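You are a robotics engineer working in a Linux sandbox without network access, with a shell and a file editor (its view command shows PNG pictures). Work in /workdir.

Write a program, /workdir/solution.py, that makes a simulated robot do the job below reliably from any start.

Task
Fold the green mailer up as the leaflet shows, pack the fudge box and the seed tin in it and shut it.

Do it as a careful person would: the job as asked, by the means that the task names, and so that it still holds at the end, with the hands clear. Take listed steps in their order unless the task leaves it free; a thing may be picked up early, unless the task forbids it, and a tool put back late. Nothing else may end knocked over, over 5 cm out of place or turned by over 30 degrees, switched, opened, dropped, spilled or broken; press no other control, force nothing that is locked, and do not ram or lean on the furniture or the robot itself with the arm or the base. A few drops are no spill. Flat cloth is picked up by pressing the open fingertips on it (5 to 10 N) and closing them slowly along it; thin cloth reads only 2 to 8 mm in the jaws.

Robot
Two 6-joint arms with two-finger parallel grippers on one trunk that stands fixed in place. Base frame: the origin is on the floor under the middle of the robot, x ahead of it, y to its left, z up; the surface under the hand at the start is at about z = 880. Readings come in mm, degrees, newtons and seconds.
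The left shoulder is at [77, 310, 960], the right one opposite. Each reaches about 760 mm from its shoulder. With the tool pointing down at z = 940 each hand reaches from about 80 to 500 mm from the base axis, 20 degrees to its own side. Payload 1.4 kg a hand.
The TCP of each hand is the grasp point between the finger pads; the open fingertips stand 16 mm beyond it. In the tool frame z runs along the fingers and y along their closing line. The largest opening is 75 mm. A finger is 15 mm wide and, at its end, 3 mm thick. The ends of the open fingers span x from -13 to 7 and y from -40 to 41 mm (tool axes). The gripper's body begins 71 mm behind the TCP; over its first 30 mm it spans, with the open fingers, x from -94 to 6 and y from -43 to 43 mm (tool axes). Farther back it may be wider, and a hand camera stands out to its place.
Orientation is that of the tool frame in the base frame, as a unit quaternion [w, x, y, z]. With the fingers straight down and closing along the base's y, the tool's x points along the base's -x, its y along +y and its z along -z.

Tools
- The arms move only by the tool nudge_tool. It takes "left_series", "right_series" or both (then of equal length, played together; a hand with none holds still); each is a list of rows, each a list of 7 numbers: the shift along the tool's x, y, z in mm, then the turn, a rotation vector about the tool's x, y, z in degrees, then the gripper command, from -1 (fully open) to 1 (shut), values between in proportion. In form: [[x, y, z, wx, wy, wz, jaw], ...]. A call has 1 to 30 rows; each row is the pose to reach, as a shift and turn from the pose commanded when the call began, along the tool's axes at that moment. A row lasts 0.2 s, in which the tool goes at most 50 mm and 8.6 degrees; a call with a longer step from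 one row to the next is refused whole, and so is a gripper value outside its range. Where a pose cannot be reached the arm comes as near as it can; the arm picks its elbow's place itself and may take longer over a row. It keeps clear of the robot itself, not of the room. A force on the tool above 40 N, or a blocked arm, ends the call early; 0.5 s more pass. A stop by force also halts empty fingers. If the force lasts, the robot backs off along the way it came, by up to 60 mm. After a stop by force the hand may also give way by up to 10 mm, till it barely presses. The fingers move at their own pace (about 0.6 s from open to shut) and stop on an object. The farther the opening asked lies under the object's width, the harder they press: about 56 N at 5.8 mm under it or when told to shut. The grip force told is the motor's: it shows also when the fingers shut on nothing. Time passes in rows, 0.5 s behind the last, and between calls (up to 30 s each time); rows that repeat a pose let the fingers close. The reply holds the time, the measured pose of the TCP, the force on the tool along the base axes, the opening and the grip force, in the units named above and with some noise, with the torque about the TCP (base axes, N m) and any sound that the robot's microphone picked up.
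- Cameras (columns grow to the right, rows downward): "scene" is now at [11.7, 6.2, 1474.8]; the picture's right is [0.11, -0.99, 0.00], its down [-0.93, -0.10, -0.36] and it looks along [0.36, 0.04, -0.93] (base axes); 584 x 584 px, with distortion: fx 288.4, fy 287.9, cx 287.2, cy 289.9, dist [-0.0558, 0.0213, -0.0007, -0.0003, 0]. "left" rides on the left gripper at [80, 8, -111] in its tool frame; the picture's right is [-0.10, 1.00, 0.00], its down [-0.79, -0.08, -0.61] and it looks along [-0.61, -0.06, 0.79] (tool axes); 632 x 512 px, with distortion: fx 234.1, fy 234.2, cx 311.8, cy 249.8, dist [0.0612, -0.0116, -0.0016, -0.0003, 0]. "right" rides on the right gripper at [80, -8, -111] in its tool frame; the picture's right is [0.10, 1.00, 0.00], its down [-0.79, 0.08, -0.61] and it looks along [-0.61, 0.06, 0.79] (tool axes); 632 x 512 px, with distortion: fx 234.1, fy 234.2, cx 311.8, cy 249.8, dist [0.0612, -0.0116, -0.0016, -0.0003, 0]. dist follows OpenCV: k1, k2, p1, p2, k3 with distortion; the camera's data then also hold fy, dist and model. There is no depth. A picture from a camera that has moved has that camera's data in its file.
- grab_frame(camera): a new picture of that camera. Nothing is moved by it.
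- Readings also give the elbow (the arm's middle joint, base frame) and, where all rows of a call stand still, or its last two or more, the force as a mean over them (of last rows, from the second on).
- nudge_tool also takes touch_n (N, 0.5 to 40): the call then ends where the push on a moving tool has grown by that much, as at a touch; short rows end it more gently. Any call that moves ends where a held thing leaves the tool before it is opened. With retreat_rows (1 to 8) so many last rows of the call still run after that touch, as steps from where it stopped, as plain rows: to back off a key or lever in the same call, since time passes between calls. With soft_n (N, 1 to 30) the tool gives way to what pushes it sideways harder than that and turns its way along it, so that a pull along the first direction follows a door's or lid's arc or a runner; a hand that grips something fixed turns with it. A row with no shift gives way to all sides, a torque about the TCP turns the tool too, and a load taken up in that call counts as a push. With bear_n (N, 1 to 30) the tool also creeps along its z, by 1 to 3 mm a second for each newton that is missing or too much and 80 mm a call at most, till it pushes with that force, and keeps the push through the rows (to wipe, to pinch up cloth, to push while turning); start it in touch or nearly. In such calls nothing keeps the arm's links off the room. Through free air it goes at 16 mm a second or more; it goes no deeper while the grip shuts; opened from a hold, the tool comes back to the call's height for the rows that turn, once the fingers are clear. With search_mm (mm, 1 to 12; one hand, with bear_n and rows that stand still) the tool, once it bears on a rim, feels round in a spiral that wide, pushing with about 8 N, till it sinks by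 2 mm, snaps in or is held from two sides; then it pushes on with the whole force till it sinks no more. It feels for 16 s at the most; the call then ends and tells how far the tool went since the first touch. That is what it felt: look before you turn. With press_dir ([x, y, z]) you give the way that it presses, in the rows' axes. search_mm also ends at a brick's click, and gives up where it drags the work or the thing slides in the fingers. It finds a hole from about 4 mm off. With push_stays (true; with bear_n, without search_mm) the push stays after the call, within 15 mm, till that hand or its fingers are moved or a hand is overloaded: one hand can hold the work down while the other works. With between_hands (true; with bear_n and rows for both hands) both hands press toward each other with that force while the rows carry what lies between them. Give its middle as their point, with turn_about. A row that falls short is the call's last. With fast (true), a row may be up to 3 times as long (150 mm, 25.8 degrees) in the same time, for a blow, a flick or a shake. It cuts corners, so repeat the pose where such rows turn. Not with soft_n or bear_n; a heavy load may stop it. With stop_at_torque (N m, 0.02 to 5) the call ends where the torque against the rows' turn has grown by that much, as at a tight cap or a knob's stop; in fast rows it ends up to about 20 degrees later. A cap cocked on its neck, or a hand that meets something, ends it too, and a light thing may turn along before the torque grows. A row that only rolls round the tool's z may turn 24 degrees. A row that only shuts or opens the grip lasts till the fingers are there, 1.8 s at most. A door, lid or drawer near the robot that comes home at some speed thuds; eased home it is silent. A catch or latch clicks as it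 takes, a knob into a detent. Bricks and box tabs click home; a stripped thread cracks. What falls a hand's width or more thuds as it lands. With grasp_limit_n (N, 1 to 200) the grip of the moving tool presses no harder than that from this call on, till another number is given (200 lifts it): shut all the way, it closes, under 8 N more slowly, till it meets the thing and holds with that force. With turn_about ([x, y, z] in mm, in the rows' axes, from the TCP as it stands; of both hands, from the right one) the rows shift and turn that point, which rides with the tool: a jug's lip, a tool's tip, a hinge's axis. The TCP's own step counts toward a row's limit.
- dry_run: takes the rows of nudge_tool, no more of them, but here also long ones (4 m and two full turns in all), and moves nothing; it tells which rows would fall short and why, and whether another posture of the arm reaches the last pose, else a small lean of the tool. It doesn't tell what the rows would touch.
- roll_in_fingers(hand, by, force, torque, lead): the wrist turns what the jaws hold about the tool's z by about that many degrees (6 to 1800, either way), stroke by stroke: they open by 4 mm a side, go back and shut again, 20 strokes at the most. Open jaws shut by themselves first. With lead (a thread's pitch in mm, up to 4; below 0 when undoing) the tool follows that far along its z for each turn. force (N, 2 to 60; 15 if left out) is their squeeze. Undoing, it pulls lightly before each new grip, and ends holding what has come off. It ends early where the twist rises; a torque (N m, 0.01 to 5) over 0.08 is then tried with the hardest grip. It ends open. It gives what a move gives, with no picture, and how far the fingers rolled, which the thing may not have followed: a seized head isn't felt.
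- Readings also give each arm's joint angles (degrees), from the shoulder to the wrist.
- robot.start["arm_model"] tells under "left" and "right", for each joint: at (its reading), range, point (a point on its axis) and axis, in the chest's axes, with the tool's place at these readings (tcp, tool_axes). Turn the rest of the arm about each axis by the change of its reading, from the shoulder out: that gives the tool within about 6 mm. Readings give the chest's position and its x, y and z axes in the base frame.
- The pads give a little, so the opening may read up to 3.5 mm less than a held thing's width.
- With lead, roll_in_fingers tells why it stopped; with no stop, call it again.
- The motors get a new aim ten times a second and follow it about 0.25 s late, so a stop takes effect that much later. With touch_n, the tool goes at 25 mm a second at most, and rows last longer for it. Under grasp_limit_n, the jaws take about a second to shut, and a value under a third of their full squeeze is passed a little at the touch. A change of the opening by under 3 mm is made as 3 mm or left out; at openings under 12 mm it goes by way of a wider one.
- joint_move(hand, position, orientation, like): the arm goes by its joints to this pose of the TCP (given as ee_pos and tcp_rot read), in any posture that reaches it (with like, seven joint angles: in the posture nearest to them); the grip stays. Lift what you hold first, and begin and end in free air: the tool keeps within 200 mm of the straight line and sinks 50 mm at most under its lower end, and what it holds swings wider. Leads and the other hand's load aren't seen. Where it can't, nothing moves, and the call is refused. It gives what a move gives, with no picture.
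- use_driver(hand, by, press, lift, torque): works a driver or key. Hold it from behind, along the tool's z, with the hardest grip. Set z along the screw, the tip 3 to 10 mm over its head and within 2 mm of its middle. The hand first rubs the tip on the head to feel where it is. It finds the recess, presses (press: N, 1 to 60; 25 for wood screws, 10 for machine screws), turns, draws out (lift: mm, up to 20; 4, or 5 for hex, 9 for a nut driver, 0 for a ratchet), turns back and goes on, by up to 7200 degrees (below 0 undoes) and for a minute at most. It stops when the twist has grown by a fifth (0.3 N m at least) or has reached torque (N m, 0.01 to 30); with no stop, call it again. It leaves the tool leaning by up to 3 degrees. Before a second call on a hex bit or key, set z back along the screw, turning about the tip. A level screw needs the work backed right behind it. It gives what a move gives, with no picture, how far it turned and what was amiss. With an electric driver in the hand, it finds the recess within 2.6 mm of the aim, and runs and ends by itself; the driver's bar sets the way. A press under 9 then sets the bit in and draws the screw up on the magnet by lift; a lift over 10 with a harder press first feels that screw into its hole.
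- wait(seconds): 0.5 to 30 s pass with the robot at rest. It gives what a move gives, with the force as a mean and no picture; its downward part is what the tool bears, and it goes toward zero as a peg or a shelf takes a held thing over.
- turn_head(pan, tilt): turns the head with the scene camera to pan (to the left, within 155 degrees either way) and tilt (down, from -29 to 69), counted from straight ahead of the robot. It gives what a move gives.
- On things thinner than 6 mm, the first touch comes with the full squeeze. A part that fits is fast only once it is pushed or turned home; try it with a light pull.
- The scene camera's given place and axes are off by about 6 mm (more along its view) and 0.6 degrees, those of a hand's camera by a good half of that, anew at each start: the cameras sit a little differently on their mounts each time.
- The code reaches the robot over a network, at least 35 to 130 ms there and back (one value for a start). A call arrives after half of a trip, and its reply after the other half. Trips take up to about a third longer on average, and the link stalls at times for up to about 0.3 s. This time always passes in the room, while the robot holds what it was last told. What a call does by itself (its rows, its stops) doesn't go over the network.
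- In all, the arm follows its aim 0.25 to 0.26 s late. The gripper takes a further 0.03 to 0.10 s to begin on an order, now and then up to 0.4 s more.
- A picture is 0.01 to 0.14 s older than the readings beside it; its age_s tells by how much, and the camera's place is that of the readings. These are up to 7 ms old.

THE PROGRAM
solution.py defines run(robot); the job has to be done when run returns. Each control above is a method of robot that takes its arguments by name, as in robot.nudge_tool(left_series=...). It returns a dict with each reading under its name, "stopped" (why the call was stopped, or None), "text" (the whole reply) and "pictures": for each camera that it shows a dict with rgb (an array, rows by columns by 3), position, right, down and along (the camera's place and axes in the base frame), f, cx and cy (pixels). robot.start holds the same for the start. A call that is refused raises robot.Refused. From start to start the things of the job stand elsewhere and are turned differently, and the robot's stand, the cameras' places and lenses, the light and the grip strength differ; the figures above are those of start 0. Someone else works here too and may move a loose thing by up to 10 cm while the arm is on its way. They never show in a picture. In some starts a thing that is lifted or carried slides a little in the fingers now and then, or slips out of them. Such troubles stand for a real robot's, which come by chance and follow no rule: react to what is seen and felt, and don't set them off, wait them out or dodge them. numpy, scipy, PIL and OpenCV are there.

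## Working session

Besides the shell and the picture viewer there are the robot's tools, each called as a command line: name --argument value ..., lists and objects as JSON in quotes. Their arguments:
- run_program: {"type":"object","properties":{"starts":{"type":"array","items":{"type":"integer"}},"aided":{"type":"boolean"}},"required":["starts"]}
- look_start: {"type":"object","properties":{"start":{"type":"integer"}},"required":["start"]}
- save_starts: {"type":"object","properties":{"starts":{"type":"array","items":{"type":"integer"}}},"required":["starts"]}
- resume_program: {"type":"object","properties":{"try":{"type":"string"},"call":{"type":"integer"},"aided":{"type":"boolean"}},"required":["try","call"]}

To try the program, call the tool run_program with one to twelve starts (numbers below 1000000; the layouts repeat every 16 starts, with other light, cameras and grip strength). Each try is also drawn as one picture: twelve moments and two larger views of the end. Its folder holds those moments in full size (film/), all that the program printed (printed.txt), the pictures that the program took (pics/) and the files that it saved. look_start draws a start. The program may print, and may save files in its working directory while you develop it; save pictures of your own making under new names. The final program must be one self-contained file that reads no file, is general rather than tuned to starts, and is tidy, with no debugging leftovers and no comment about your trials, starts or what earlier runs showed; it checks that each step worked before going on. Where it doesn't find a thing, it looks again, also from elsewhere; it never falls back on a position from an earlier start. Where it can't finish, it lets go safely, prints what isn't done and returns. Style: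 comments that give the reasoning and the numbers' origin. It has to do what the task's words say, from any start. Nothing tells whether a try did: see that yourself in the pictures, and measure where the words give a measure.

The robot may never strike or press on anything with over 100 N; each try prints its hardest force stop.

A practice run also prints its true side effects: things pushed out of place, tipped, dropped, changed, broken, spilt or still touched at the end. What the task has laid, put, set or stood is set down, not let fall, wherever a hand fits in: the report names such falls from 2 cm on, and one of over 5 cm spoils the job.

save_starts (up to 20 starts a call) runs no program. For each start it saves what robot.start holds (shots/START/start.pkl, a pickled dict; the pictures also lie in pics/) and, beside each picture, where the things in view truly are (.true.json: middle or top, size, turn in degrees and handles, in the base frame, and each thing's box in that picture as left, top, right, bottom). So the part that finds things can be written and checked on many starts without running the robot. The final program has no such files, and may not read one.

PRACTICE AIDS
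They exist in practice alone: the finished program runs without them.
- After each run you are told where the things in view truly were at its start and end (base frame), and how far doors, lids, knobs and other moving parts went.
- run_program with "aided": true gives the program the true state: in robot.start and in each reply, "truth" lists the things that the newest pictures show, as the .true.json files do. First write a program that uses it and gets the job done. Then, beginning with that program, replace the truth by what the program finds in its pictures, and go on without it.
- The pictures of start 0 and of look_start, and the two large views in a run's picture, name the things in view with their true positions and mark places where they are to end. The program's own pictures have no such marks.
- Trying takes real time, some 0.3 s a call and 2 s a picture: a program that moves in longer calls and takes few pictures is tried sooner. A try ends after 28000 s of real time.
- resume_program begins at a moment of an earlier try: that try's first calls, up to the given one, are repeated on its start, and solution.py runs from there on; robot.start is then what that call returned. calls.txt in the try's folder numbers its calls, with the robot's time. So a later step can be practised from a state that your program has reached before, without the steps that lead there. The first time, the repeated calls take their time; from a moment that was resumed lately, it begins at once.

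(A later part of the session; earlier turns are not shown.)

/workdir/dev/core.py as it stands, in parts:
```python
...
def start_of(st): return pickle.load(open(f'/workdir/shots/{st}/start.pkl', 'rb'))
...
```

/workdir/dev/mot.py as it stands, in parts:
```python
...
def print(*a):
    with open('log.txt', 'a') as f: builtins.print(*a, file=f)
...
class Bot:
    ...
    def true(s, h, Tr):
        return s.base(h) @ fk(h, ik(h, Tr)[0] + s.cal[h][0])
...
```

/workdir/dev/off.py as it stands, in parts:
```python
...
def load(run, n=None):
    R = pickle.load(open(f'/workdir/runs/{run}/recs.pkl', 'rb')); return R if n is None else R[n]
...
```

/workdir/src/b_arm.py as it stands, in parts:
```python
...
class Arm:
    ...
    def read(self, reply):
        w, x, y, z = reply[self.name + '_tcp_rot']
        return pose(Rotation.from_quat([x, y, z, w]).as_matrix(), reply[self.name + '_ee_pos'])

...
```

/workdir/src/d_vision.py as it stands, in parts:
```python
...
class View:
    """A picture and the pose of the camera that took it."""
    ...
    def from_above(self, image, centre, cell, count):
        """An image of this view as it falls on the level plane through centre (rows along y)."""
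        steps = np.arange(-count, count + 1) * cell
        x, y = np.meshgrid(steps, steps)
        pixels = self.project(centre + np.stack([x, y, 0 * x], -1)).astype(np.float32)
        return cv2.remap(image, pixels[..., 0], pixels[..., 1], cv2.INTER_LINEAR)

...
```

```bash
cd /workdir/dev; for e in e5 e6 e7 e8 e9 e10 e11 e12 e13 e37; do echo "#### $e"; cat $e.py; done; for r in 010 011 012 013 014 015; do ./lg ../runs/${r}_start0 2>/dev/null | cut -c1-200 | head -24; done
```

```text
#### e5

def run(robot):
    b = Bot(robot); M = mailer(b)
    def P(z, x, p, y=0): return M @ ftip(tool(z, x), p, y)
    zl, xl = [0.7, -0.3, -1], [0, 1., 0]
    b.go(left=[P(zl, [-1., 0, 0], [30, 20, -14])]); b.say('hold', M)
    for lean, pre in ((15, 8), (15, 14), (3, 12)):
        zr, xr = [0, sind(lean), -cosd(lean)], [1., 0, 0]
        Q = lambda v, z: P(zr, xr, [40, v, z], 37.5)
        say = lambda l: b.say(l, M, ['right'], 37.5)
        b.go(right=[Q(-135, 15), Q(-135, 0), Q(-135, -6)], step=15); say(f'down {lean}')
        z0 = where(b, 'right', M, 37.5)[2]
        b.go(right=[Q(-128, z0 - 1), Q(-128 + pre, z0 - 2)], step=4); say('edge')
        for dz in (2, 4, 6, 9, 14):
            b.go(right=[Q(-128 + pre, z0 + dz)], step=3); say('up')
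            if where(b, 'right', M, 37.5)[1] > -124: break
        b.snap('right')
        if b.ang.get('front wall', 0) > 5: break
        b.go(right=[Q(-135, 20)])
#### e6

def run(robot):
    b = Bot(robot); M = mailer(b)
    def P(z, x, p, y=0): return M @ ftip(tool(z, x), p, y)
    for lean, pre in ((15, 25), (15, 40), (25, 40)):
        zr, xr = [0, sind(lean), -cosd(lean)], [1., 0, 0]
        Q = lambda v, z: P(zr, xr, [40, v, z], 37.5)
        say = lambda l: b.say(l, M, ['right'], 37.5)
        b.go(right=[Q(-135, 15), Q(-135, 0), Q(-135, -6)], step=15); say(f'down {lean}')
        z0 = where(b, 'right', M, 37.5)[2]
        b.go(right=[Q(-128, z0 - 1), Q(-128 + pre, z0 - 2)], step=6); say('edge')
        for dz in (5, 10, 16, 24):
            b.go(right=[Q(-128 + pre + dz * dz / 130, z0 + dz)], step=8); say('up')
            if b.ang.get('front wall', 0) < 2: break
        b.snap('right')
        if b.ang.get('front wall', 0) > 5: break
        b.go(right=[Q(-135, 20)])
#### e7

def run(robot):
    b = Bot(robot); M = mailer(b)
    def P(z, x, p, y=0): return M @ ftip(tool(z, x), p, y)
    for lean, pre, step in ((20, 22, 6), (20, 35, 6), (35, 30, 6), (8, 30, 6)):
        zr, xr = [0, sind(lean), -cosd(lean)], [1., 0, 0]
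        Q = lambda v, z: P(zr, xr, [34, v, z], 37.5)
        say = lambda l: b.say(l, M, ['right'], 37.5)
        b.go(right=[Q(-135, 15), Q(-135, 0), Q(-135, -6)], step=15); say(f'down {lean}')
        z0 = where(b, 'right', M, 37.5)[2]
        b.go(right=[Q(-128, z0 - 1), Q(-128 + pre, z0 - 1), Q(-128 + pre, z0 + 12)], step=step); say('up')
        if b.ang.get('front wall', 0) > 3:
            b.snap('right'); b.go(right=[Q(-125 + pre, z0 + 22)], step=step); say('up')
        if b.ang.get('front wall', 0) > 5: break
        b.go(right=[Q(-135, 20)]); M = mailer(b)
    b.snap('right')
#### e8

def run(robot):
    b = Bot(robot); M = mailer(b)
    def P(z, x, p, y=0): return M @ ftip(tool(z, x), p, y)
    for lean, pre, step in ((20, 6, 12), (10, 6, 12), (20, 9, 20), (30, 7, 12)):
        zr, xr = [0, sind(lean), -cosd(lean)], [1., 0, 0]
        def Q(v, z, F=(0, 0, 0)): return loaded('right', P(zr, xr, [34, v, z], 37.5), M[:3, :3] @ F, apply(M, [34, v, z]))
        say = lambda l: b.say(l, M, ['right'], 37.5)
        b.go(right=[Q(-133, 15), Q(-133, 0), Q(-133, -6)], step=15); say(f'down {lean}')
        z0 = where(b, 'right', M, 37.5)[2]
        arc = [Q(-128 + 64 * (1 - cosd(a)), z0 + 64 * sind(a), [0, pre * cosd(a), -pre * sind(a) + 2]) for a in (10, 20, 30)]
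        b.go(right=[Q(-128, z0, [0, 0, -2]), Q(-128, z0, [0, pre, -2]), Q(-128, z0, [0, pre, -2])], step=6); say('edge')
        b.go(right=arc, step=step); say('up')
        if b.ang.get('front wall', 0) > 8: break
        b.go(right=[Q(-133, 30)]); M = mailer(b)
    b.snap('right')
#### e9

def run(robot):
    b = Bot(robot); M = mailer(b)
    def P(z, x, p, y=0): return M @ ftip(tool(z, x), p, y)
    zl = [0.7, -0.3, -1]
    b.go(left=[P(zl, [-1., 0, 0], [30, 20, 30])], right=[P([0, 0, -1], [1., 0, 0], [100, -120, 40])], step=30)
    zr, xr = [-0.6, 0, -1], [0, -1., 0]
    swing(b, left=(P([0.3, 0, -1], [0, -1., 0], [-252, 0, 30], -37.5), -1), right=(P(zr, xr, [-30, 0, 40]), 1))
    b.go(right=[P(zr, xr, [-30, 0, 5]), P(zr, xr, [-30, 0, -12])]); b.say('hold', M); b.snap('left')
    y = 37.5
    for lean, pre, step in ((15, 4, 8), (15, 6, 8), (25, 6, 8)):
        zl, xl = [sind(lean), 0, -cosd(lean)], [0, -1., 0]
        def Q(u, z, F=(0, 0, 0)): return loaded('left', P(zl, xl, [u, 0, z], y), M[:3, :3] @ F, apply(M, [u, 0, z]))
        say = lambda l: b.say(l, M, ['left'], y)
        b.go(left=[Q(-252, 15), Q(-252, 0), Q(-252, -6)], step=15); say(f'down {lean}')
        z0 = where(b, 'left', M, y)[2]
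        b.go(left=[Q(-243, z0 - 3, [0, 0, 0]), Q(-243, z0 - 1, [pre, 0, -2])], step=6); say('edge')
        u0 = where(b, 'left', M, y)[0]
        for a in (3, 8, 15, 25):
            b.go(left=[Q(u0 + 135 * (1 - cosd(a)), z0 + 135 * sind(a), [pre * cosd(a), 0, -pre * sind(a)])], step=step); say('up')
            if b.ang.get('left outer wall', 0) < a / 3: break
        else: break
        b.go(left=[Q(-252, 40)]); M = mailer(b)
    b.snap('left')
    b.go(left=[Q(-252, 60)]); say('released')
#### e10

def run(robot):
    b = Bot(robot); M = mailer(b)
    def P(z, x, p, y=0): return M @ ftip(tool(z, x), p, y)
    zl = [0.7, -0.3, -1]
    def H(F): return loaded('left', P(zl, [-1., 0, 0], [20, 45, 1]), M[:3, :3] @ F, apply(M, [20, 45, 1]))
    b.go(left=[P(zl, [-1., 0, 0], [30, 20, 12]), P(zl, [-1., 0, 0], [20, 45, 12]), H([0, 0, -5]), H([0, 0, -25])]); b.say('hold', M)
    for lean, pre in ((6, 7), (6, 10), (6, 13)):
        zr, xr = [0, sind(lean), -cosd(lean)], [1., 0, 0]
        def Q(v, z, F=(0, 0, 0)): return loaded('right', P(zr, xr, [24, v, z], 37.5), M[:3, :3] @ F, apply(M, [24, v, z]))
        say = lambda l: b.say(l, M, ['right'], 37.5)
        b.go(right=[Q(-133, 15), Q(-133, 0), Q(-133, -6)], step=15); say(f'down {lean}')
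        z0 = where(b, 'right', M, 37.5)[2]
        b.go(right=[Q(-128, z0, [0, 2, -4]), Q(-128, z0, [0, pre, -6])], left=[H([0, -pre / 3, -25])], step=6); say('edge'); b.say('', M, ['left'])
        for a in (1, 3, 5, 7, 10, 13, 17, 22, 28):
            b.go(right=[Q(-128 + 64 * (1 - cosd(a)), z0 + 64 * sind(a), [0, pre, 0])], step=6); say('up')
            if where(b, 'right', M, 37.5)[1] > -120 + 64 * (1 - cosd(a)): break
        if b.ang.get('front wall', 0) > 8: break
        b.go(right=[Q(-133, 30)], left=[H([0, 0, -25])]); M = mailer(b)
    b.snap('right')
#### e11

def run(robot):
    b = Bot(robot); M = mailer(b)
    def P(z, x, p, y=0): return M @ ftip(tool(z, x), p, y)
    zr, xr = [0, sind(6), -cosd(6)], [1., 0, 0]
    def Q(v, z, F=(0, 0, 0)): return loaded('right', P(zr, xr, [24, v, z], 37.5), M[:3, :3] @ F, apply(M, [24, v, z]))
    say = lambda l: b.say(l, M, ['right'], 37.5)
    for a, f in ((35, 5), (45, 3)):
        b.go(right=[Q(-128 + 64 * (1 - cosd(a)), -3 + 64 * sind(a), [0, f, 0])], step=6); say('up')
    b.go(right=[Q(-120, 30), Q(-140, 15)], step=8); say('released')
    b.call('wait', seconds=2); say('waited')
    def arc(a, r=54): return [34, -64 - r * cosd(a) - 4 * sind(a), r * sind(a) - 4 * cosd(a)]
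    def Z(a): l = max(25 - max(a - 60, 0) * 0.3, 0); return [-0.3, sind(l), -cosd(l)]
    b.go(right=[(P(Z(0), xr, [34, -142, 2]), 1)], hold=2)
    b.go(right=[P(Z(0), xr, [34, -124, 2])]); b.say('under', M, ['right'])
    for a in (70, 95, 120, 145, 170):
        way = [P(Z(c), xr, arc(c)) for c in range(max(20, a - 75), a + 1, 5)]
        b.go(right=way, step=25); b.say(f'fold {a}', M, ['right'])
        b.go(right=way[::-2], step=25); b.say('back', M, ['right'])
    b.call('wait', seconds=3); b.say('waited', M, ['right'])
    b.snap('right')
#### e12

def run(robot):
    b = Bot(robot); M = mailer(b); W = Frame(M)
    b.go(right=[W('right', [34, -64 - 56 * cosd(a), 56 * sind(a) - 4], [-0.3, 0.1, -1], U) for a in (110, 90, 70, 50)] + [W('right', [34, -125, 45], [0, 0.1, -1], U)], step=15); b.say('released', M, ['right'])
    b.call('wait', seconds=3); b.say('waited', M, ['right'])
    b.snap('right')
    b.go(left=[W('left', [16, 38, 10], [0.7, -0.3, -1], -U), W('left', [-120, 60, 80], [0.7, -0.3, -1], -U)],
         right=[W('right', [34, -125, 80], -Z, U, w=45), W('right', [30, -64, 80], -Z, U)], step=25)
    b.go(right=[W('right', [30, -64, 30], -Z, U)]); b.go(right=[W('right', [30, -64, 30], -Z, U, w=0)]); b.say('pinched', M, ['right'])
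    G = flat_pose(400, 130, -55, 740.)
    b.go(left=[Frame(G)('left', [-112, 230, 90], -Z, U, w=75)], right=[Frame(G)('right', [30, -64, 30], -Z, U)], step=25); b.say('moved', G, ['right'])
    b.go(right=[Frame(G)('right', [30, -64, 30], -Z, U, w=30)]); b.go(right=[Frame(G)('right', [30, -64, 85], -Z, U)]); b.say('off', G, ['right'])
    b.snap('left', 'scene')
#### e13

def run(robot):
    b = Bot(robot); rng = np.random.default_rng(0); out = []
    def rand(h, lo, hi, lean):
        while True:
            z = rotv([*rng.normal(size=2), 0], rng.uniform(0, lean)) @ -Z
            T = ftip(tool(z, np.array([*rng.normal(size=2), 0])), rng.uniform(lo, hi))
            if ik(h, T)[1] > 8: return T
    def shift(T, d): return pose(np.eye(3), d) @ T
    def dry(ways):
        k = {}
        for h, w in ways.items():
            q0, q1 = ik(h, b.cmd[h])[0], ik(h, w[0])[0]
            ways[h] = w = [fk(h, q0 + (q1 - q0) * t) for t in (.25, .5, .75)] + w
            A = inv(b.cmd[h]); k[h + '_series'] = [[*map(float, (A @ T)[:3, 3]), *map(float, rvec((A @ T)[:3, :3])), 1.] for T in w]
        try: r = robot.dry_run(**k)
        except robot.Refused as e: r = dict(text='REFUSED ' + str(e))
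        out.append((ways, r['text'], [k for k in r])); pickle.dump(out, open('dry.pkl', 'wb'))
    for i in range(70):
        T = rand('right', [380, -300, 742], [400, 100, 830], 45)
        w = [shift(T, [-12 * k, 0, 0]) for k in range(22)]
        dry({'right': [T for T in w if ik('right', T)[1] > 1]})
    for i in range(130):
        A = rand('left', [330, 230, 742], [520, 260, 900], 55); B = rand('right', [330, -130, 742], [480, -100, 900], 55)
        if A[1, 2] > 0.3 or B[1, 2] < -0.3: continue
        w = [(shift(A, [0, -8 * k, 0]), shift(B, [0, 6 * k, 0])) for k in range(26)]
        w = [p for p in w if ik('left', p[0])[1] > 1 and ik('right', p[1])[1] > 1]
        dry({'left': [p[0] for p in w], 'right': [p[1] for p in w]})
    print(time.time() - b.t0)
#### e37

def run(robot):
    b = Bot(robot, {h: (np.zeros(6),) * 3 for h in SIDE}); rng = np.random.default_rng(int(abs(b.r['left_ee_pos'][0]) * 10)); log = []
    def shot(c, tag):
        b.snap(c); log.append((c, tag, b.n, {k: v for k, v in b.r.items() if k not in ('pictures', 'text', 'arm_model', 'truth')}, dict(b.cmd))); pickle.dump(log, open('shots.pkl', 'wb'))
    M = mailer(b); b.ang = {}
    for h in SIDE: travel(b, h, PARK[h])
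    shot('scene', 'start')
    for h in SIDE:
        H = Side(h, flat_pose(390, 120 if h == 'left' else 90, -90, 740)); n = 0
        while n < 14:
            T = H(rng.uniform([-40, -90, 60], [200, 90, 150]), (rng.uniform(0, 60), rng.uniform(-15, 40), rng.uniform(-200, 20)))
            if ik(h, T)[1] < 12 or gap_to_plate(h, T)[0] < 75 or (balls(h, [ik(h, T)[0]], 75)[0][0, :, 2] - balls(h, [ik(h, T)[0]], 75)[1]).min() < 785: continue
            C = T @ mount_of(h); X = apply(inv(C), apply(M, FLAT[0])); px = X[:, :2] / np.maximum(X[:, 2:], 1) * 234
            if ((abs(px[:, 0]) < 300) & (px[:, 1] > -240) & (px[:, 1] < -20 + abs(px[:, 0]) * .4) & (X[:, 2] > 30) & (np.linalg.norm(X, axis=1) < 520)).sum() < 110: continue
            try: travel(b, h, (T, -1 if n % 3 else 1))
            except ValueError: continue
            b.call('wait', seconds=0.5); shot(h, 'view'); n += 1
        for lu in (0, 35):
            T = max((Side(h, M)([a, 0, 35], (lu, lv, az)) for a in (30, 80) for lv in (0, 10) for az in (180, 210, 240)), key=lambda T: min(ik(h, T)[1], gap_to_plate(h, T)[0] - 60, 25) + (T[0, 0] < 0))
            if ik(h, T)[1] < 3: continue
            try: travel(b, h, (lift(T, 15), 1))
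            except ValueError: continue
            b.go(**{h: [lift(T, -8)]}, step=10)
            b.go(**{h: [lift(T, -62)]}, step=3, touch_n=8); shot(h, 'touch'); b.say('touch', M, [h])
            b.go(**{h: [lift(b.at(h), 50)]})
        travel(b, h, PARK[h])
    shot('scene', 'end')
../runs/010_start0
[85 90.4] down 15 r:[  40.3 -134.7   -2.2] d[-0.3 -0.3 -3.8] F[0 0 1] w74.5 M[414, 105, 741] -79.0 0
[86 92.3] edge r:[  40.5 -126.    -2.8] d[-0.5 23.  -1.3] F[ 1 -9  3] w75.0 M[414, 105, 741] -79.0 0 
[87 93.2] up r:[  41.3 -124.7    0.6] d[-1.3 21.9  2.2] F[-3 -3 -2] w75.0 M[415, 104, 741] -79.0 0
[90 95.5] down 15 r:[  39.6 -134.9   -2.6] d[ 0.4 -0.1 -3.4] F[0 0 2] w74.5 M[415, 104, 741] -79.0 0
[91 97.9] edge r:[  41.3 -122.8   -3.4] d[-1.3 34.8 -1.3] F[  3 -13   4] w75.0 M[417, 103, 741] -79.0 0 
[92 98.7] up r:[  42.  -121.6   -1.1] d[-2.  33.8  3.5] F[-2 -8 -3] w75.0 M[418, 102, 741] -79.0 0
[95 101.4] down 25 r:[  40.5 -135.    -2.2] d[-0.5  0.  -3.8] F[ 1 -1  4] w74.5 M[418, 102, 741] -79.0 0
[96 103.8] edge r:[  41.8 -121.6   -3.6] d[-1.8 33.6 -0.6] F[  0 -16  14] w75.0 M[418, 102, 741] -79.0 0 
[97 104.6] up r:[  42.4 -120.4   -1.9] d[-2.4 32.6  4.7] F[  2 -13   3] w75.0 M[419, 102, 741] -78.0 0 
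../runs/011_start0
[85 90.6] down 20 r:[  34.4 -134.3   -2.5] d[-0.4 -0.7 -3.5] F[ 3 -2  3] w74.5 M[414, 105, 741] -79.0 0
[86 93.0] up r:[  34.8 -124.8    4.5] d[-0.8 18.8  5. ] F[-6 -2 -4] w75.0 M[415, 104, 741] -79.0 0 FW=5.1
[88 94.0] up r:[  35.6 -107.4   17.9] d[-1.6  4.4  1.7] F[ 0  0 -2] w74.5 M[415, 104, 741] -79.0 0 
[90 96.2] down 20 r:[  34.1 -135.5   -2.6] d[-0.1  0.5 -3.4] F[ 3 -2  4] w74.5 M[415, 104, 741] -79.0 0 
[91 99.0] up r:[  36.9 -122.8    2.3] d[-2.9 29.8  7.1] F[-1 -7 -3] w75.0 M[417, 102, 741] -79.0 0 FW=3.1
[93 100.1] up r:[  37.3 -101.2   16.4] d[-3.3 11.2  3. ] F[-1  1 -2] w74.5 M[418, 102, 741] -79.0 0 
[95 102.9] down 35 r:[  35.6 -133.9   -2. ] d[-1.6 -1.1 -4. ] F[-1 -3  8] w74.5 M[418, 102, 741] -79.0 0 
[96 105.5] up r:[  40.9 -117.3    1.1] d[-6.9 19.3  8.9] F[ 0 -6 -3] w75.0 M[427, 100, 741] -78.0 0
[98 108.3] down 8 r:[  34.7 -134.1   -3. ] d[-0.7 -0.9 -3. ] F[ 1 -1  1] w74.5 M[427, 100, 741] -78.0 0 
   >> ['right hand out of reach, approached as far as the arm can: row 11 (row 11: the arm would meet the other arm; short by 7.0 mm and 0.0 degrees)']
[99 111.1] up r:[  35.3 -126.     1.7] d[0. 0. 0.] F[-2 -7 -1] w75.0 M[427, 100, 741] -78.0 0 FW=2.8
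../runs/012_start0
[85 90.6] down 20 r:[  34.4 -132.4   -2.2] d[-0.4 -0.6 -3.8] F[1 0 1] w74.5 M[414, 105, 741] -79.0 0
[86 92.4] edge r:[  33.6 -126.7   -0.3] d[-2.2 17.   2.8] F[ 1 -5  0] w75.0 M[414, 105, 741] -79.0 0
[87 93.8] up r:[  32.3 -103.6   33.8] d[-0.3  0.7  0.6] F[ 0  0 -2] w74.5 M[414, 105, 741] -79.0 0
[89 96.1] down 10 r:[  34.1 -132.    -3. ] d[-0.1 -1.  -3. ] F[2 0 1] w74.5 M[414, 104, 741] -79.0 0
[90 97.9] edge r:[  34.6 -126.2   -0.2] d[-3.3 19.4 -0.5] F[ 3 -8  0] w75.0 M[414, 104, 741] -79.0 0 FW=2.2
[91 99.3] up r:[  31.7 -103.2   30.5] d[0.4 2.3 0.8] F[ 2 -2 -1] w74.5 M[414, 104, 741] -79.0 0 
[93 101.9] down 20 r:[  34.2 -133.5   -2.6] d[-0.2  0.5 -3.4] F[ 2 -1  5] w74.5 M[414, 104, 741] -79.0 0 
[94 104.1] edge r:[  31.  -101.6    6.5] d[-0.8  1.9 -0.7] F[ 1  0 -2] w74.5 M[414, 104, 741] -79.0 0 
[95 105.3] up r:[ 32.1 -95.6  35.3] d[-0.9 -0.2  0.3] F[-2  0 -2] w74.5 M[414, 104, 741] -79.0 0 
[97 107.9] down 30 r:[  33.7 -132.6   -1.9] d[ 0.3 -0.4 -4.1] F[ 3 -1  3] w74.5 M[414, 104, 741] -79.0 0 
[98 109.7] edge r:[  34.9 -126.4    0. ] d[-3.3 16.   5.5] F[ 2 -7  0] w75.0 M[414, 104, 741] -79.0 0 
[99 111.1] up r:[  32.5 -103.2   37.2] d[-0.4 -0.8 -0.5] F[-2  1 -2] w74.5 M[414, 104, 741] -79.0 0 
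../runs/013_start0
[87 93.5] hold l:[-286.1   -0.8   15.9] d[-1.8  0.8  3.3] F[-1  1 -1] w75.0 r:[-29.4  -0.2   0. ] d[ -0.6   0.2 -12. ] F[2 2 7] w0.0 M[414, 106, 741] -79.0 0
[89 95.6] down 15 l:[-250.5   -0.9   -1.9] d[-1.5  0.9 -4.1] F[ 0  0 15] w74.6 M[414, 106, 741] -79.0 0
[90 97.0] edge l:[-247.2   -0.9   -1.4] d[16.2  0.5 -1.2] F[-6  3 13] w75.0 M[414, 106, 741] -79.0 0
[91 98.0] up l:[-243.9   -1.2    2.4] d[9.2 0.5 3.9] F[-2  2 -2] w75.0 M[414, 106, 741] -79.0 0
[93 100.4] down 15 l:[-250.8   -0.5   -1.9] d[-1.2  0.5 -4.1] F[ 1 -2 15] w74.6 M[414, 106, 741] -79.0 0
[94 102.0] edge l:[-247.    -0.4   -1.3] d[22.3 -0.4 -0.6] F[-8  3 11] w75.0 M[413, 106, 741] -79.0 0
[95 103.0] up l:[-242.    -0.8    2.8] d[13.8 -0.3  4.2] F[-4  0 -3] w75.0 M[414, 106, 741] -79.0 0
[96 104.0] up l:[-241.    -0.6   14.2] d[13.6 -0.4  4.2] F[-4  1 -2] w75.0 M[414, 106, 741] -79.0 0 LIW=2.5 LOW=4.2 LWT=2.9
[97 105.0] up l:[-237.9   -0.4   29. ] d[13.2 -0.4  5.2] F[-5  1 -2] w75.0 M[414, 106, 741] -79.0 0 LIW=5.9 LOW=7.3 LWT=6.4
[98 106.2] up l:[-228.7   -0.4   51.8] d[10.6 -0.1  3.9] F[-4  0 -2] w75.0 M[414, 106, 741] -79.0 0 LIW=10.8 LOW=12.9 LWT=11.6
[100 107.3] released l:[-250.5   -0.5   58.1] d[-1.5  0.5  1.9] F[ 0 -2  0] w75.0 M[414, 106, 741] -79.0 0
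../runs/014_start0
[85 91.1] hold l:[15.8 39.4 -3.5] d[-26.4   6.6 -25.4] F[-1  1 29] w0.0 r:[ 39.9 -98.2  21.6] d[0.1 0.6 0.3] F[-3  3 -1] w74.5 M[414, 105, 741] -79.0 0
[86 92.7] down 6 r:[  23.4 -132.3   -2.6] d[ 0.6 -0.7 -3.4] F[0 0 1] w74.5 M[414, 105, 741] -79.0 0
[87 94.3] edge r:[  24.4 -125.8   -2.9] d[-3.4 22.4 -1.4] F[  4 -10   0] w75.0 M[414, 105, 741] -79.0 0
[87 94.3]  l:[16.2 38.1 -4.2] d[-27.6  -1.4 -24.4] F[ 0  3 29] w0.0 M[414, 105, 741] -79.0 0
[88 95.3] up r:[  24.4 -125.4   -0.2] d[-2.9 23.6  1.9] F[-4 -3 -2] w75.0 M[414, 105, 741] -79.0 0 FW=2.4
[89 96.1] up r:[  24.3 -125.1    1.3] d[-2.8 23.4  2.6] F[-2 -5 -4] w75.0 M[414, 105, 741] -79.0 0 FW=3.7
[90 96.9] up r:[  24.5 -125.4    3.1] d[-3.  23.8  3. ] F[ 0 -9 -4] w75.0 M[414, 105, 741] -79.0 0 FW=5.5
[91 97.7] up r:[  24.1 -125.2    5. ] d[-2.7 23.7  3.3] F[-1 -6 -4] w75.0 M[414, 105, 741] -79.0 0 FW=7.0
[92 98.5] up r:[  24.2 -124.6    8. ] d[-2.7 23.6  3.6] F[ 0 -7 -4] w75.0 M[414, 105, 742] -79.0 0 FW=9.5
[93 99.3] up r:[  24.2 -124.    11.6] d[-2.6 23.7  3.2] F[-5 -1 -6] w75.0 M[414, 105, 742] -79.0 0 FW=12.5
[94 100.1] up r:[  24.1 -123.1   14.7] d[-2.4 23.9  4.4] F[-2 -6 -4] w75.0 M[414, 105, 742] -79.0 0 FW=15.4
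[95 100.9] up r:[  24.2 -121.3   20.6] d[-2.5 24.   3.8] F[ 2 -8 -4] w75.0 M[414, 105, 742] -79.0 0 FW=21.0
[96 101.9] up r:[  24.3 -118.9   26.5] d[-2.4 24.3  4. ] F[-1 -5 -4] w75.0 M[414, 105, 742] -79.0 0 FW=26.6
../runs/015_start0
[98 102.8] up r:[  24.3 -115.7   33.4] d[-1.8 17.7  2.2] F[ 3 -8 -3] w75.0 M[414, 105, 742] -79.0 0 FW=34.0
[99 103.8] up r:[ 22.1 -99.2  45.2] d[ 1.1  1.  -2. ] F[ 3 -3  0] w74.5 M[414, 105, 741] -79.0 0 FW=12.3
[100 106.0] released r:[  26.  -139.5   15.3] d[-2.  -0.5 -0.3] F[-3  4 -1] w74.5 M[414, 105, 741] -79.0 0 FW=12.3
[101 108.6] waited r:[  26.  -139.6   15.3] d[-2.  -0.4 -0.3] F[-2  4  0] w74.5 M[414, 105, 741] -79.0 0 FW=12.3
[103 111.2] under r:[  34.1 -128.6    1.6] d[-0.1  4.6  0.4] F[ 2 -6  4] w0.0 M[414, 105, 741] -79.0 0 FW=7.4
[104 114.0] fold 70 r:[  34.2 -106.3   43.3] d[-0.2 20.1  6.1] F[  1 -10   2] w0.0 M[414, 105, 741] -79.0 0 FW=48.9
[105 115.8] back r:[  33.9 -126.1   12.4] d[ 0.1 10.   2.3] F[ 0 -4  4] w0.0 M[414, 105, 741] -79.0 0 FW=16.9
[106 119.6] fold 95 r:[ 34.8 -87.5  54.2] d[-0.8 24.3 -0. ] F[  3 -10   8] w0.0 M[414, 105, 741] -79.0 0 FW=69.0
[107 121.8] back r:[  34.9 -118.7   20.5] d[-0.9  4.1 -1.3] F[1 0 2] w0.0 M[414, 105, 741] -79.0 0 FW=32.0
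[108 125.6] fold 120 r:[ 36.8 -56.4  49.4] d[-2.8 15.9 -0.7] F[ 2 -8  2] w0.0 M[414, 105, 741] -79.0 0 FW=99.4
[109 127.8] back r:[  35.6 -103.5   38.8] d[-1.6  1.7 -0. ] F[-3  4 -2] w0.0 M[414, 105, 741] -79.0 0 FW=53.2
   >> ['right hand out of reach, approached as far as the arm can: row 16 (row 16: the arm would meet the other arm; short by 7.0 mm and 2.0 degrees)']
[110 131.6] fold 145 r:[ 37.1 -40.8  43.2] d[0. 0. 0.] F[ 3 -8  4] w0.0 M[414, 104, 741] -79.0 0 FW=119.4
   >> ['right hand out of reach, approached as far as the arm can: row 1 (row 1: the arm would meet the other arm; short by 21.0 mm and 1.0 degrees)']
[111 132.4] back r:[ 37.1 -40.8  43.2] d[0. 0. 0.] F[ 3 -8  3] w0.0 M[414, 104, 741] -79.0 0 FW=119.4
   >> ['right hand out of reach, approached as far as the arm can: row 12 (row 12: the arm would meet the other arm; short by 7.0 mm and 2.0 degrees)']
[112 135.4] fold 170 r:[ 34.8 -32.4  39.7] d[0. 0. 0.] F[ 2 -6  3] w0.0 M[414, 104, 741] -79.0 0 FW=129.5
   >> ['right hand out of reach, approached as far as the arm can: row 1 (row 1: the arm would meet the other arm; short by 17.0 mm and 1.0 degrees)']
[113 136.2] back r:[ 34.9 -32.3  39.6] d[0. 0. 0.] F[ 1 -7  2] w0.0 M[414, 104, 741] -79.0 0 FW=129.5
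[114 139.8] waited r:[ 34.9 -32.2  39.6] d[-0.  -0.1 -0. ] F[ 1 -6  2] w0.0 M[414, 104, 741] -79.0 0 FW=129.8
```

View /workdir/start0/pics/000_scene.png

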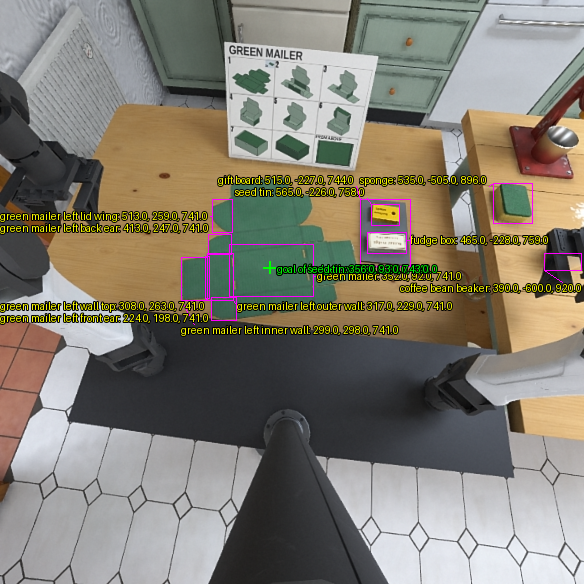

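```bash
cd /workdir/dev; for r in 017 018 020 021 023 024 028 029; do ./lg ../runs/${r}_start0 2>/dev/null | cut -c1-215 | grep -v '^   near' | head -16; done
```

```text
../runs/017_start0
113.8558087348938
../runs/018_start0
[120 151.8] folded r:[ 58.7 -36.1  23. ] d[ 1.3 24.7 -7.9] F[ 2 -9 14] w0.0 M[414, 105, 741] -79.0 0 FW=140.5 LFE=-10.5 RFE=-10.5
[121 153.8] released r:[ 61.4 -95.2  43. ] d[-1.4  0.8  1.8] F[-2  4  0] w0.0 M[415, 104, 741] -79.0 0 FW=78.1
[122 156.6] folded r:[ 58.5 -36.3  22.4] d[ 1.5 24.9 -7.3] F[  3 -10  13] w0.0 M[415, 104, 741] -79.0 0 FW=140.2 LFE=-10.2 RFE=-10.2
[123 162.2] held r:[ 58.5 -36.   22. ] d[ 1.5 24.5 -6.8] F[ 2 -7 12] w0.0 M[415, 104, 741] -79.0 0 FW=141.5 LFE=-13.7 RFE=-13.7
[124 164.2] released r:[ 61.  -95.8  43.3] d[-1.   1.3  1.5] F[-2  4 -2] w0.0 M[415, 104, 741] -79.0 0 FW=83.5
[126 167.7] opened r:[ 60.8 -81.   50.7] d[-0.8 -2.2  0.6] F[-2  4  0] w0.0 M[415, 104, 741] -79.0 0 FW=67.2
[127 169.1] released r:[ 61.4 -37.   47.8] d[-1.4 -0.5 -0.6] F[ 2 -6  1] w0.0 M[415, 104, 741] -79.0 0 FW=67.2
[128 171.5] opened r:[  60.  -104.2   32.6] d[ 0.  -5.7 -1. ] F[-1  5  0] w0.0 M[415, 104, 741] -79.0 0 FW=35.4
[129 173.3] released r:[ 62.1 -41.3  50.2] d[-2.1 -0.5 -0.8] F[ 2 -4  1] w0.0 M[415, 104, 741] -79.0 0 FW=61.8
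../runs/020_start0
[130 173.7] rolled l:[-166.5  196.6   43.9] d[-0.1  1.2  2.1] F[ 2 -3  1] w40.0 r:[ 36.6 -68.3  41.1] d[-3.1 -1.3  0. ] F[-7  1  3] w2.0 M[341, 123, 756] -86.0 5 FW=83.0 ROW=2.1 RWT=3.3
[132 175.1] in l:[-120.7  211.1   31.8] d[-1.3  0.9  0.2] F[-1  2  1] w40.0 M[341, 123, 756] -86.0 5 FW=82.9 ROW=2.0 RWT=3.3
[134 177.8] unrolled l:[-120.9  211.3   31.3] d[-1.1  0.7  0.7] F[-1  1  1] w40.0 r:[ 29.1 -68.8  32.2] d[-0.6 -0.8 -1.8] F[0 0 0] w35.0 M[341, 126, 748] -87.0 3 FW=83.4 LLW=2.7
../runs/021_start0
[135 179.8] hold l:[-126.6  209.7   31.2] d[-1.1  0.2  0.8] F[ 1 -4  1] w29.9 r:[ 35.3 -20.1  -5.4] d[  7.2  -0.4 -16.4] F[ 2 -4 28] w34.7 M[379, 114, 741] -89.0 0 FW=85.9
[137 181.3] arc 15 l:[-112.6  193.4   68.6] d[-0.3  0.   3.2] F[-1  2  0] w29.9 M[379, 114, 741] -89.0 0 FW=85.9
[138 182.6] arc 28 l:[-112.   167.5  100.1] d[-0.7  0.6  2.6] F[ 1 -1 -1] w29.9 M[379, 114, 741] -89.0 0 FW=85.9
[139 183.8] arc 40 l:[-112.1  141.7  120.5] d[-0.6  0.6  1.6] F[ 0  0 -2] w29.9 M[379, 114, 741] -89.0 0 FW=85.8
[140 185.0] arc 52 l:[-112.4  112.9  134.1] d[-0.5 -1.1  0.6] F[-1  2 -1] w29.9 M[379, 114, 741] -89.0 0 FW=85.8
[141 186.0] arc 62 l:[-112.    83.4  139. ] d[-1.   0.9  0.8] F[-2  3  0] w29.9 M[379, 114, 741] -89.0 0 FW=85.8
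[142 187.0] pinched l:[-118.9   99.2  139.4] d[-0.8  0.1 -0.9] F[ 2 -3  0] w0.0 M[379, 114, 741] -89.0 0 FW=85.8
[144 188.3] drive 80 l:[-118.1   61.9  140.7] d[0.2 0.3 2.1] F[-1  3 -1] w0.0 r:[ 35.6 -20.2  -5.5] d[  7.   -0.4 -16.2] F[ 2 -3 29] w34.7 M[379, 114, 741] -89.0 0 FW=85.8
[145 189.5] drive 100 l:[-116.7   26.1  135.6] d[-0.1  1.   2.4] F[-2  3 -1] w0.0 r:[ 35.6 -20.2  -5.5] d[  7.   -0.4 -16.2] F[ 1 -4 29] w34.7 M[379, 114, 741] -89.0 0 FW=85.8
[146 190.5] drive 120 l:[-119.     5.7  124.7] d[-1.8 -0.3  0.6] F[-2  2 -1] w0.0 r:[ 35.6 -20.2  -5.5] d[  7.   -0.4 -16.2] F[ 2 -3 28] w34.7 M[379, 114, 741] -89.0 0 FW=85.8
[147 191.5] drive 138 l:[-122.9   -6.2  111.4] d[-1.2 -1.  -0.9] F[0 0 2] w0.0 r:[ 35.6 -20.2  -5.5] d[  7.   -0.4 -16.2] F[ 2 -3 29] w34.7 M[379, 114, 741] -89.0 0 FW=85.8
../runs/023_start0
[146 190.6] drive 95 -15 l:[-128.3   67.6  138. ] d[ 12.9 -19.7   4.3] F[-5  0  0] w2.2 r:[ 25.8 -65.3  -3. ] d[  9.1  -8.  -14.8] F[ 2  0 26] w34.9 M[352, 115, 742] -89.0 0 BW=86.0 FW=83.3 LLW=30.5 L=-4.3
[-0.29, -0.38, 0.37] [-4.5  1.2  5.2]
[147 191.6] drive 100 -30 l:[-128.3   82.5  137.2] d[  9.7 -30.9   0. ] F[-5  0  4] w2.2 r:[ 25.8 -65.3  -3. ] d[  9.1  -8.  -14.8] F[ 1 -2 27] w34.9 M[352, 115, 741] -89.0 0 BW=80.3 FW=83.3 LLW=29.3 L=-5.1
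[-0.01, -0.52, 0.22] [-4.9 -1.8  8.6]
[148 192.6] drive 120 -50 l:[-128.8   73.6  134.2] d[  4.5 -42.9 -11. ] F[-7  6 14] w2.2 r:[ 25.7 -65.3  -3. ] d[  9.2  -8.  -14.8] F[ 1 -1 28] w34.9 M[352, 115, 741] -89.0 0 BW=81.3 FW=83.3 LLW=29.0
[0.09, -0.44, 0.3] [-5.1 -5.3 10.6]
[149 193.5] drive 138 -65 l:[-130.    65.1  127.7] d[ -0.  -51.9 -22.3] F[-8  6 21] w2.2 r:[ 25.7 -65.3  -3. ] d[  9.2  -8.  -14.8] F[ 2 -1 28] w34.9 M[352, 115, 741] -89.0 0 BW=80.0 FW=83.3 LLW=28.2 L=6.5
[-0.09, -0.51, 0.37] [-4.7 -8.3 12.3]
[151 198.2] held l:[-129.9   64.9  127.6] d[ -0.1 -51.7 -22.2] F[-7  4 21] w2.2 M[352, 115, 741] -89.0 0 BW=80.0 FW=83.3 LLW=28.2 L=6.6
[152 200.2] back l:[-128.5  104.3  134.8] d[ 8.8 -7.6  7.3] F[-3  0 -1] w2.0 M[352, 115, 742] -89.0 0 BW=69.6 FW=83.3 LLW=28.4
[153 202.0] open l:[-121.7   98.2  139. ] d[ 2.  -1.5  3.1] F[-1  2  1] w75.0 M[352, 115, 741] -89.0 0 BW=59.6 FW=83.3 LLW=23.4
../runs/024_start0
[156 207.5] hold l:[-100.1  156.2  104.4] d[0.1 0.6 2.4] F[ 1 -2  0] w0.0 r:[182.9 -31.3  -7. ] d[ 28.   -3.8 -22.5] F[ 6 -1 31] w0.0 M[349, 113, 742] -89.0 0 BW=35.6 FW=83.2 LLW=17.8
[158 208.8] arc 80 l:[-98.7  82.8 133.5] d[-0.7  1.1  3.2] F[-2  5 -2] w0.0 M[349, 113, 742] -89.0 0 BW=35.6 LLW=17.8
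[159 209.8] arc 100 l:[-98.7  31.  131. ] d[-1.6  0.6  1.6] F[-2  4 -1] w0.0 M[349, 113, 742] -89.0 0 BW=35.6 LLW=17.8
[160 211.0] arc 120 l:[-99.6 -14.9 110.9] d[-1.5  0.4  0. ] F[ 1 -2  0] w0.0 M[349, 113, 742] -89.0 0 BW=35.6 FW=83.2
[161 211.8] arc 130 l:[-100.4  -33.3   95. ] d[-1.1 -0.5 -0.6] F[1 0 0] w0.0 M[349, 113, 742] -89.0 0 BW=35.6 FW=83.2
   gaps arm/plate/joint [294.  50.  34.]
[162 212.6] arc 138 l:[-100.2  -46.3   79.5] d[-1.6 -0.5 -0.9] F[0 0 2] w0.0 M[349, 113, 742] -89.0 0 BW=35.6 FW=83.2
[164 217.3] held l:[-100.1  -46.6   79.4] d[-1.7 -0.2 -0.8] F[ 1 -1  1] w0.0 r:[182.6 -31.   -6.9] d[ 28.3  -4.1 -22.7] F[ 6 -1 31] w0.0 M[349, 113, 742] -89.0 0 BW=35.6 FW=83.2
[165 219.5] back l:[-101.8  114.4  127.8] d[1.8 0.1 2.4] F[ 1 -4  1] w0.0 M[349, 113, 742] -89.0 0 BW=35.6 LLW=17.8
../runs/028_start0
[176 245.4] held M[349, 114, 742] -89.0 0 LBE=-6.1 LLW=19.5 L=10.9 RBE=-6.1
[177 249.4] back l:[-188.5  136.6  120.2] d[-1.5 -0.2 -0.3] F[ 3 -6  2] w0.0 M[349, 114, 742] -89.0 0 FW=83.2 LLW=19.3
[180 255.6] pinched r:[ 72.6 -68.5  27.7] d[-0.6  0.5  0.3] F[ 2 -1  0] w2.0 M[351, 110, 742] -91.0 0 BW=78.6 FW=84.9 LLW=19.2
[181 257.2] moved r:[ 74.4 -71.   27. ] d[ 4.5 -2.5 -4.9] F[-4  0  9] w2.0 M[388, 112, 742] -92.0 0 BW=76.3 FW=85.1 LLW=19.2
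   gaps arm/plate/joint [259. 250.   1.]
[183 261.6] ear l:[-71.7  32.7  29.9] d[-0.6  2.2  3.2] F[-1 -2 -1] w0.0 M[387, 112, 742] -91.0 0 BW=75.4 FW=85.0 LBE=134.0 LLW=19.2
[185 268.6] released l:[-189.3   15.    43.7] d[-0.7  0.   1.3] F[ 2 -4  2] w0.0 M[388, 112, 742] -92.0 0 FW=84.9 LBE=77.1 LLW=19.2
[187 272.3] ear l:[-73.5 -33.9  28.7] d[ 1.4 -1.6  3.1] F[ 1 -1  0] w0.0 M[390, 110, 742] -93.0 0 BW=75.2 FW=84.8 LBE=77.0 LFE=143.4
[189 275.9] released l:[-190.   -15.9   43.8] d[-0.   0.9  1.2] F[ 4 -3  2] w0.0 M[390, 110, 742] -93.0 0 FW=84.8 LBE=77.0 LFE=77.6 LLW=19.2
[190 277.3] rolled l:[-264.5  -15.6    4.8] d[-0.5  0.6  1.2] F[ 3 -4  2] w0.0 r:[ 75.6 -65.3  33.7] d[ 1.9 -1.2 -1.9] F[ 1 -1  2] w2.0 M[392, 108, 754] -93.0 5 BW=75.2 FW=84.4 LBE=77.0 LFE=77.6 RWT=2.7
[192 280.3] side up l:[-95.8 -15.8 111.9] d[0.5 0.2 2.2] F[-3  4 -1] w0.0 M[391, 104, 742] -94.0 0 FW=85.2 LIW=6.4 LLW=19.1 LWT=7.2
[193 281.5] roll (73, 100) l:[-91.8 -16.1  81.5] d[-2.3 -0.  -3.2] F[-1  1  4] w63.4 M[391, 104, 741] -94.0 0 FW=85.2 LBE=93.5 LIW=14.5 LLW=19.1 LWT=29.0
[194 283.0] roll (60, 76) l:[-83.1 -16.4  60.4] d[-4.8  0.4 -3.5] F[-1  2  2] w60.5 M[391, 104, 741] -94.0 0 BW=73.3 FW=85.2 LBE=96.7 LIW=35.5 LLW=19.1 LWT=45.9
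[195 284.0] roll (60, 60) l:[-82.1 -16.2  49. ] d[-5.7 -0.  -4.7] F[-1 -3  5] w57.6 M[391, 104, 741] -94.0 0 BW=73.4 FW=85.2 LBE=94.6 LFE=92.0 LIW=66.3 LLW=19.1 LWT=34.8
[196 284.8] roll (63, 45) l:[-80.8 -16.2  42.1] d[-7.7 -0.1 -8.9] F[-6  1 15] w51.3 M[391, 104, 741] -94.0 0 BW=73.6 FW=85.0 LBE=94.1 LFE=105.6 LIW=88.6 LLW=19.1 LOW=91.4 LWT=23.9
../runs/029_start0
[191 280.5] ear pinched l:[-106.2   23.8   24. ] d[-0.8  1.2  1. ] F[ 0 -2  0] w2.0 M[390, 110, 742] -93.0 0 BW=75.2 FW=84.8 LBE=88.9 LFE=77.6 LLW=19.2
[192 282.7] upright l:[-104.7   24.9   17.9] d[ -5.7 -39.7 -27.4] F[-3 -3 27] w2.0 r:[ 92.2 -72.5  83.1] d[-0.2 -0.5  1.9] F[-1 -1 -1] w40.1 M[391, 109, 741] -94.0 0 BW=73.3 FW=86.5 LFE=77.4 LLW=19.2
[194 288.6] ear r:[73.4 34.8 35.4] d[-1.9  0.2 -1.7] F[ 3 -2  2] w0.0 M[401, 103, 741] -89.0 0 BW=73.8 FW=86.3 LBE=85.8 LFE=73.6 LLW=19.1
[196 292.3] released r:[192.   14.1  44.5] d[-2.   0.9  0.5] F[-1 -1 -4] w0.0 M[401, 103, 741] -89.0 0 BW=73.9 LBE=85.8 LFE=73.6 LLW=19.1
   gaps arm/plate/joint [247.  29.  24.]
   >> ["right hand out of reach, approached as far as the arm can: row 2 (row 2: the arm would meet the robot's body; short by 13.0 mm and 3.0 degrees)"]
   gaps arm/plate/joint [136.  35.  28.]
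[198 295.9] ear r:[ 75.2 -32.5  31.9] d[-2.5 -3.2 -0.1] F[3 1 3] w0.0 M[401, 103, 741] -89.0 0 BW=73.9 FW=86.4 LBE=85.8 LFE=73.5 LLW=19.1 RFE=165.2
[200 299.0] released r:[190.8 -15.   44. ] d[-0.8 -0.   1. ] F[-1  3 -3] w0.0 M[401, 103, 741] -89.0 0 BW=73.9 LBE=85.7 LFE=73.5 LLW=19.1 RFE=88.8
[202 302.6] rolled l:[-112.8   31.6   24.1] d[ -0.7 -14.9 -11.6] F[1 0 5] w2.0 r:[266.3 -14.4  31.5] d[-1.3 -0.6 -1.5] F[ 0 -2  2] w0.0 M[475, 84, 742] -54.0 0 BW=70.2 FW=84.0 LBE=48.9 LFE=73.4 LLW=19.1 RFE=88.7
[203 303.9] under r:[221.6 -14.8  31.6] d[ 0.4 -0.2 -1.6] F[0 1 1] w0.0 M[475, 84, 742] -54.0 0 BW=70.2 FW=84.0 LBE=48.8 LFE=73.4 LLW=19.1 RFE=88.7
[204 306.0] side up l:[-103.5   20.9   15.9] d[-14.8 -38.8 -25.3] F[0 2 7] w2.2 r:[ 94.1 -17.3 116.4] d[ 1.3  2.  -2.2] F[ 2 -3  1] w0.0 M[467, 80, 742] -57.0 0 BW=81.2 FW=83.8 LBE=56.0 LFE=73.4 LLW=19.1 RFE=88.6
[205 307.2] roll (73, 100) r:[ 95.1 -17.2  79.4] d[-0.5  1.4 -1.3] F[ 2 -3  1] w62.7 M[467, 80, 742] -57.0 0 BW=81.2 FW=83.8 LBE=56.0 LFE=73.4 LLW=19.1 RFE=88.6
[206 308.7] roll (60, 76) r:[ 87.5 -16.7  58.1] d[ 1.4  0.2 -2.3] F[ 2 -3  2] w59.7 M[467, 80, 742] -57.0 0 BW=81.3 FW=83.8 LBE=55.9 LFE=73.4 LLW=19.1 RFE=88.6
[207 310.0] roll (60, 60) r:[ 87.4 -16.8  45.4] d[ 1.4  0.3 -2.2] F[ 2 -3  0] w56.8 M[466, 80, 742] -57.0 0 BW=81.4 FW=83.8 LBE=55.9 LFE=73.4 LLW=19.1 RFE=88.6
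```

```bash
cd /workdir/dev; ls ../shots ../shots/0 ../shots/0/pics; cat > g1.py <<'E'
exec(open('core.py').read())
tiles=[]
for st in range(16):
    s = start_of(st); v = View(s['pictures']['scene'])
    tr = json.load(open(glob.glob(f'/workdir/shots/{st}/pics/*scene.true.json')[0]))
    tr = tr if isinstance(tr, list) else tr['things']
    T = {t['name']: t for t in tr}
    print(st, [(k[:5], np.round(T[k]['centre']).astype(int).tolist(), T[k].get('yaw')) for k in T if not k.startswith('green')])
    im = v.from_above(v.rgb, np.array([450,0,740.]), 4, 150)[::-1, ::-1].transpose(1,0,2)
    tiles.append(im[50:250])
W = np.vstack([np.hstack(tiles[i:i+4]) for i in range(0,16,4)])
Image.fromarray(W.astype(np.uint8)).save('../v/m.png')
E
python3 g1.py
```

```text
../shots:
0
1
10
11
12
13
14
15
2
3
4
5
6
7
8
9

../shots/0:
pics
start.pkl

../shots/0/pics:
000_left.json
000_left.png
000_left.true.json
000_right.json
000_right.png
000_right.true.json
000_scene.json
000_scene.png
000_scene.true.json
0 [('fudge', [465, -228, 759], 94.0), ('seed ', [565, -226, 758], 87.0), ('coffe', [390, -600, 920], 90.0), ('spong', [535, -505, 896], None), ('gift ', [515, -227, 744], 91.0)]
1 [('fudge', [481, -165, 759], -50.0), ('seed ', [401, -225, 758], -57.0), ('coffe', [390, -600, 920], 90.0), ('spong', [535, -505, 896], None)]
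2 [('fudge', [400, -291, 759], 65.0), ('seed ', [488, -338, 758], 58.0), ('gift ', [444, -314, 744], 62.0)]
3 [('fudge', [416, -285, 759], 120.0), ('seed ', [505, -240, 758], 113.0), ('coffe', [340, -650, 920], 90.0), ('spong', [485, -555, 896], None)]
4 [('fudge', [507, -293, 759], 24.0), ('seed ', [543, -386, 758], 17.0), ('coffe', [440, -700, 920], 90.0), ('spong', [585, -605, 896], None), ('gift ', [525, -340, 744], 21.0)]
5 [('fudge', [300, -295, 759], 153.0), ('seed ', [350, -209, 758], 146.0), ('coffe', [390, -650, 920], 90.0), ('spong', [535, -555, 896], None)]
6 [('fudge', [493, -295, 759], -76.0), ('seed ', [395, -315, 758], -83.0), ('coffe', [440, -700, 920], 90.0), ('gift ', [444, -305, 744], -79.0), ('spong', [585, -605, 896], None)]
7 [('fudge', [591, -39, 759], 18.0), ('seed ', [616, -136, 758], 11.0)]
8 [('fudge', [489, -235, 759], -169.0), ('seed ', [476, -136, 758], -176.0), ('coffe', [340, -650, 920], 90.0), ('spong', [485, -555, 896], None)]
9 [('fudge', [468, 237, 759], -25.0), ('seed ', [421, 148, 758], -32.0)]
10 [('fudge', [465, -172, 759], -11.0), ('seed ', [441, -269, 758], -18.0), ('coffe', [440, -600, 920], 90.0), ('spong', [585, -505, 896], None)]
11 [('fudge', [569, -320, 759], -125.0), ('seed ', [490, -259, 758], -132.0), ('coffe', [390, -700, 920], 90.0), ('spong', [535, -605, 896], None), ('gift ', [530, -289, 744], -128.0)]
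12 [('fudge', [514, -257, 759], -104.0), ('seed ', [419, -227, 758], -111.0), ('coffe', [390, -650, 920], 90.0), ('spong', [535, -555, 896], None), ('gift ', [467, -242, 744], -107.0), ('groun', [720, -680, 920], 90.0)]
13 [('fudge', [380, -174, 759], 16.0), ('seed ', [402, -271, 758], 9.0), ('gift ', [391, -222, 744], 13.0)]
14 [('fudge', [516, -264, 759], 18.0), ('seed ', [542, -361, 758], 11.0), ('coffe', [440, -700, 920], 90.0)]
15 [('fudge', [601, -256, 759], -129.0), ('seed ', [527, -189, 758], -136.0), ('coffe', [440, -600, 920], 90.0)]
```

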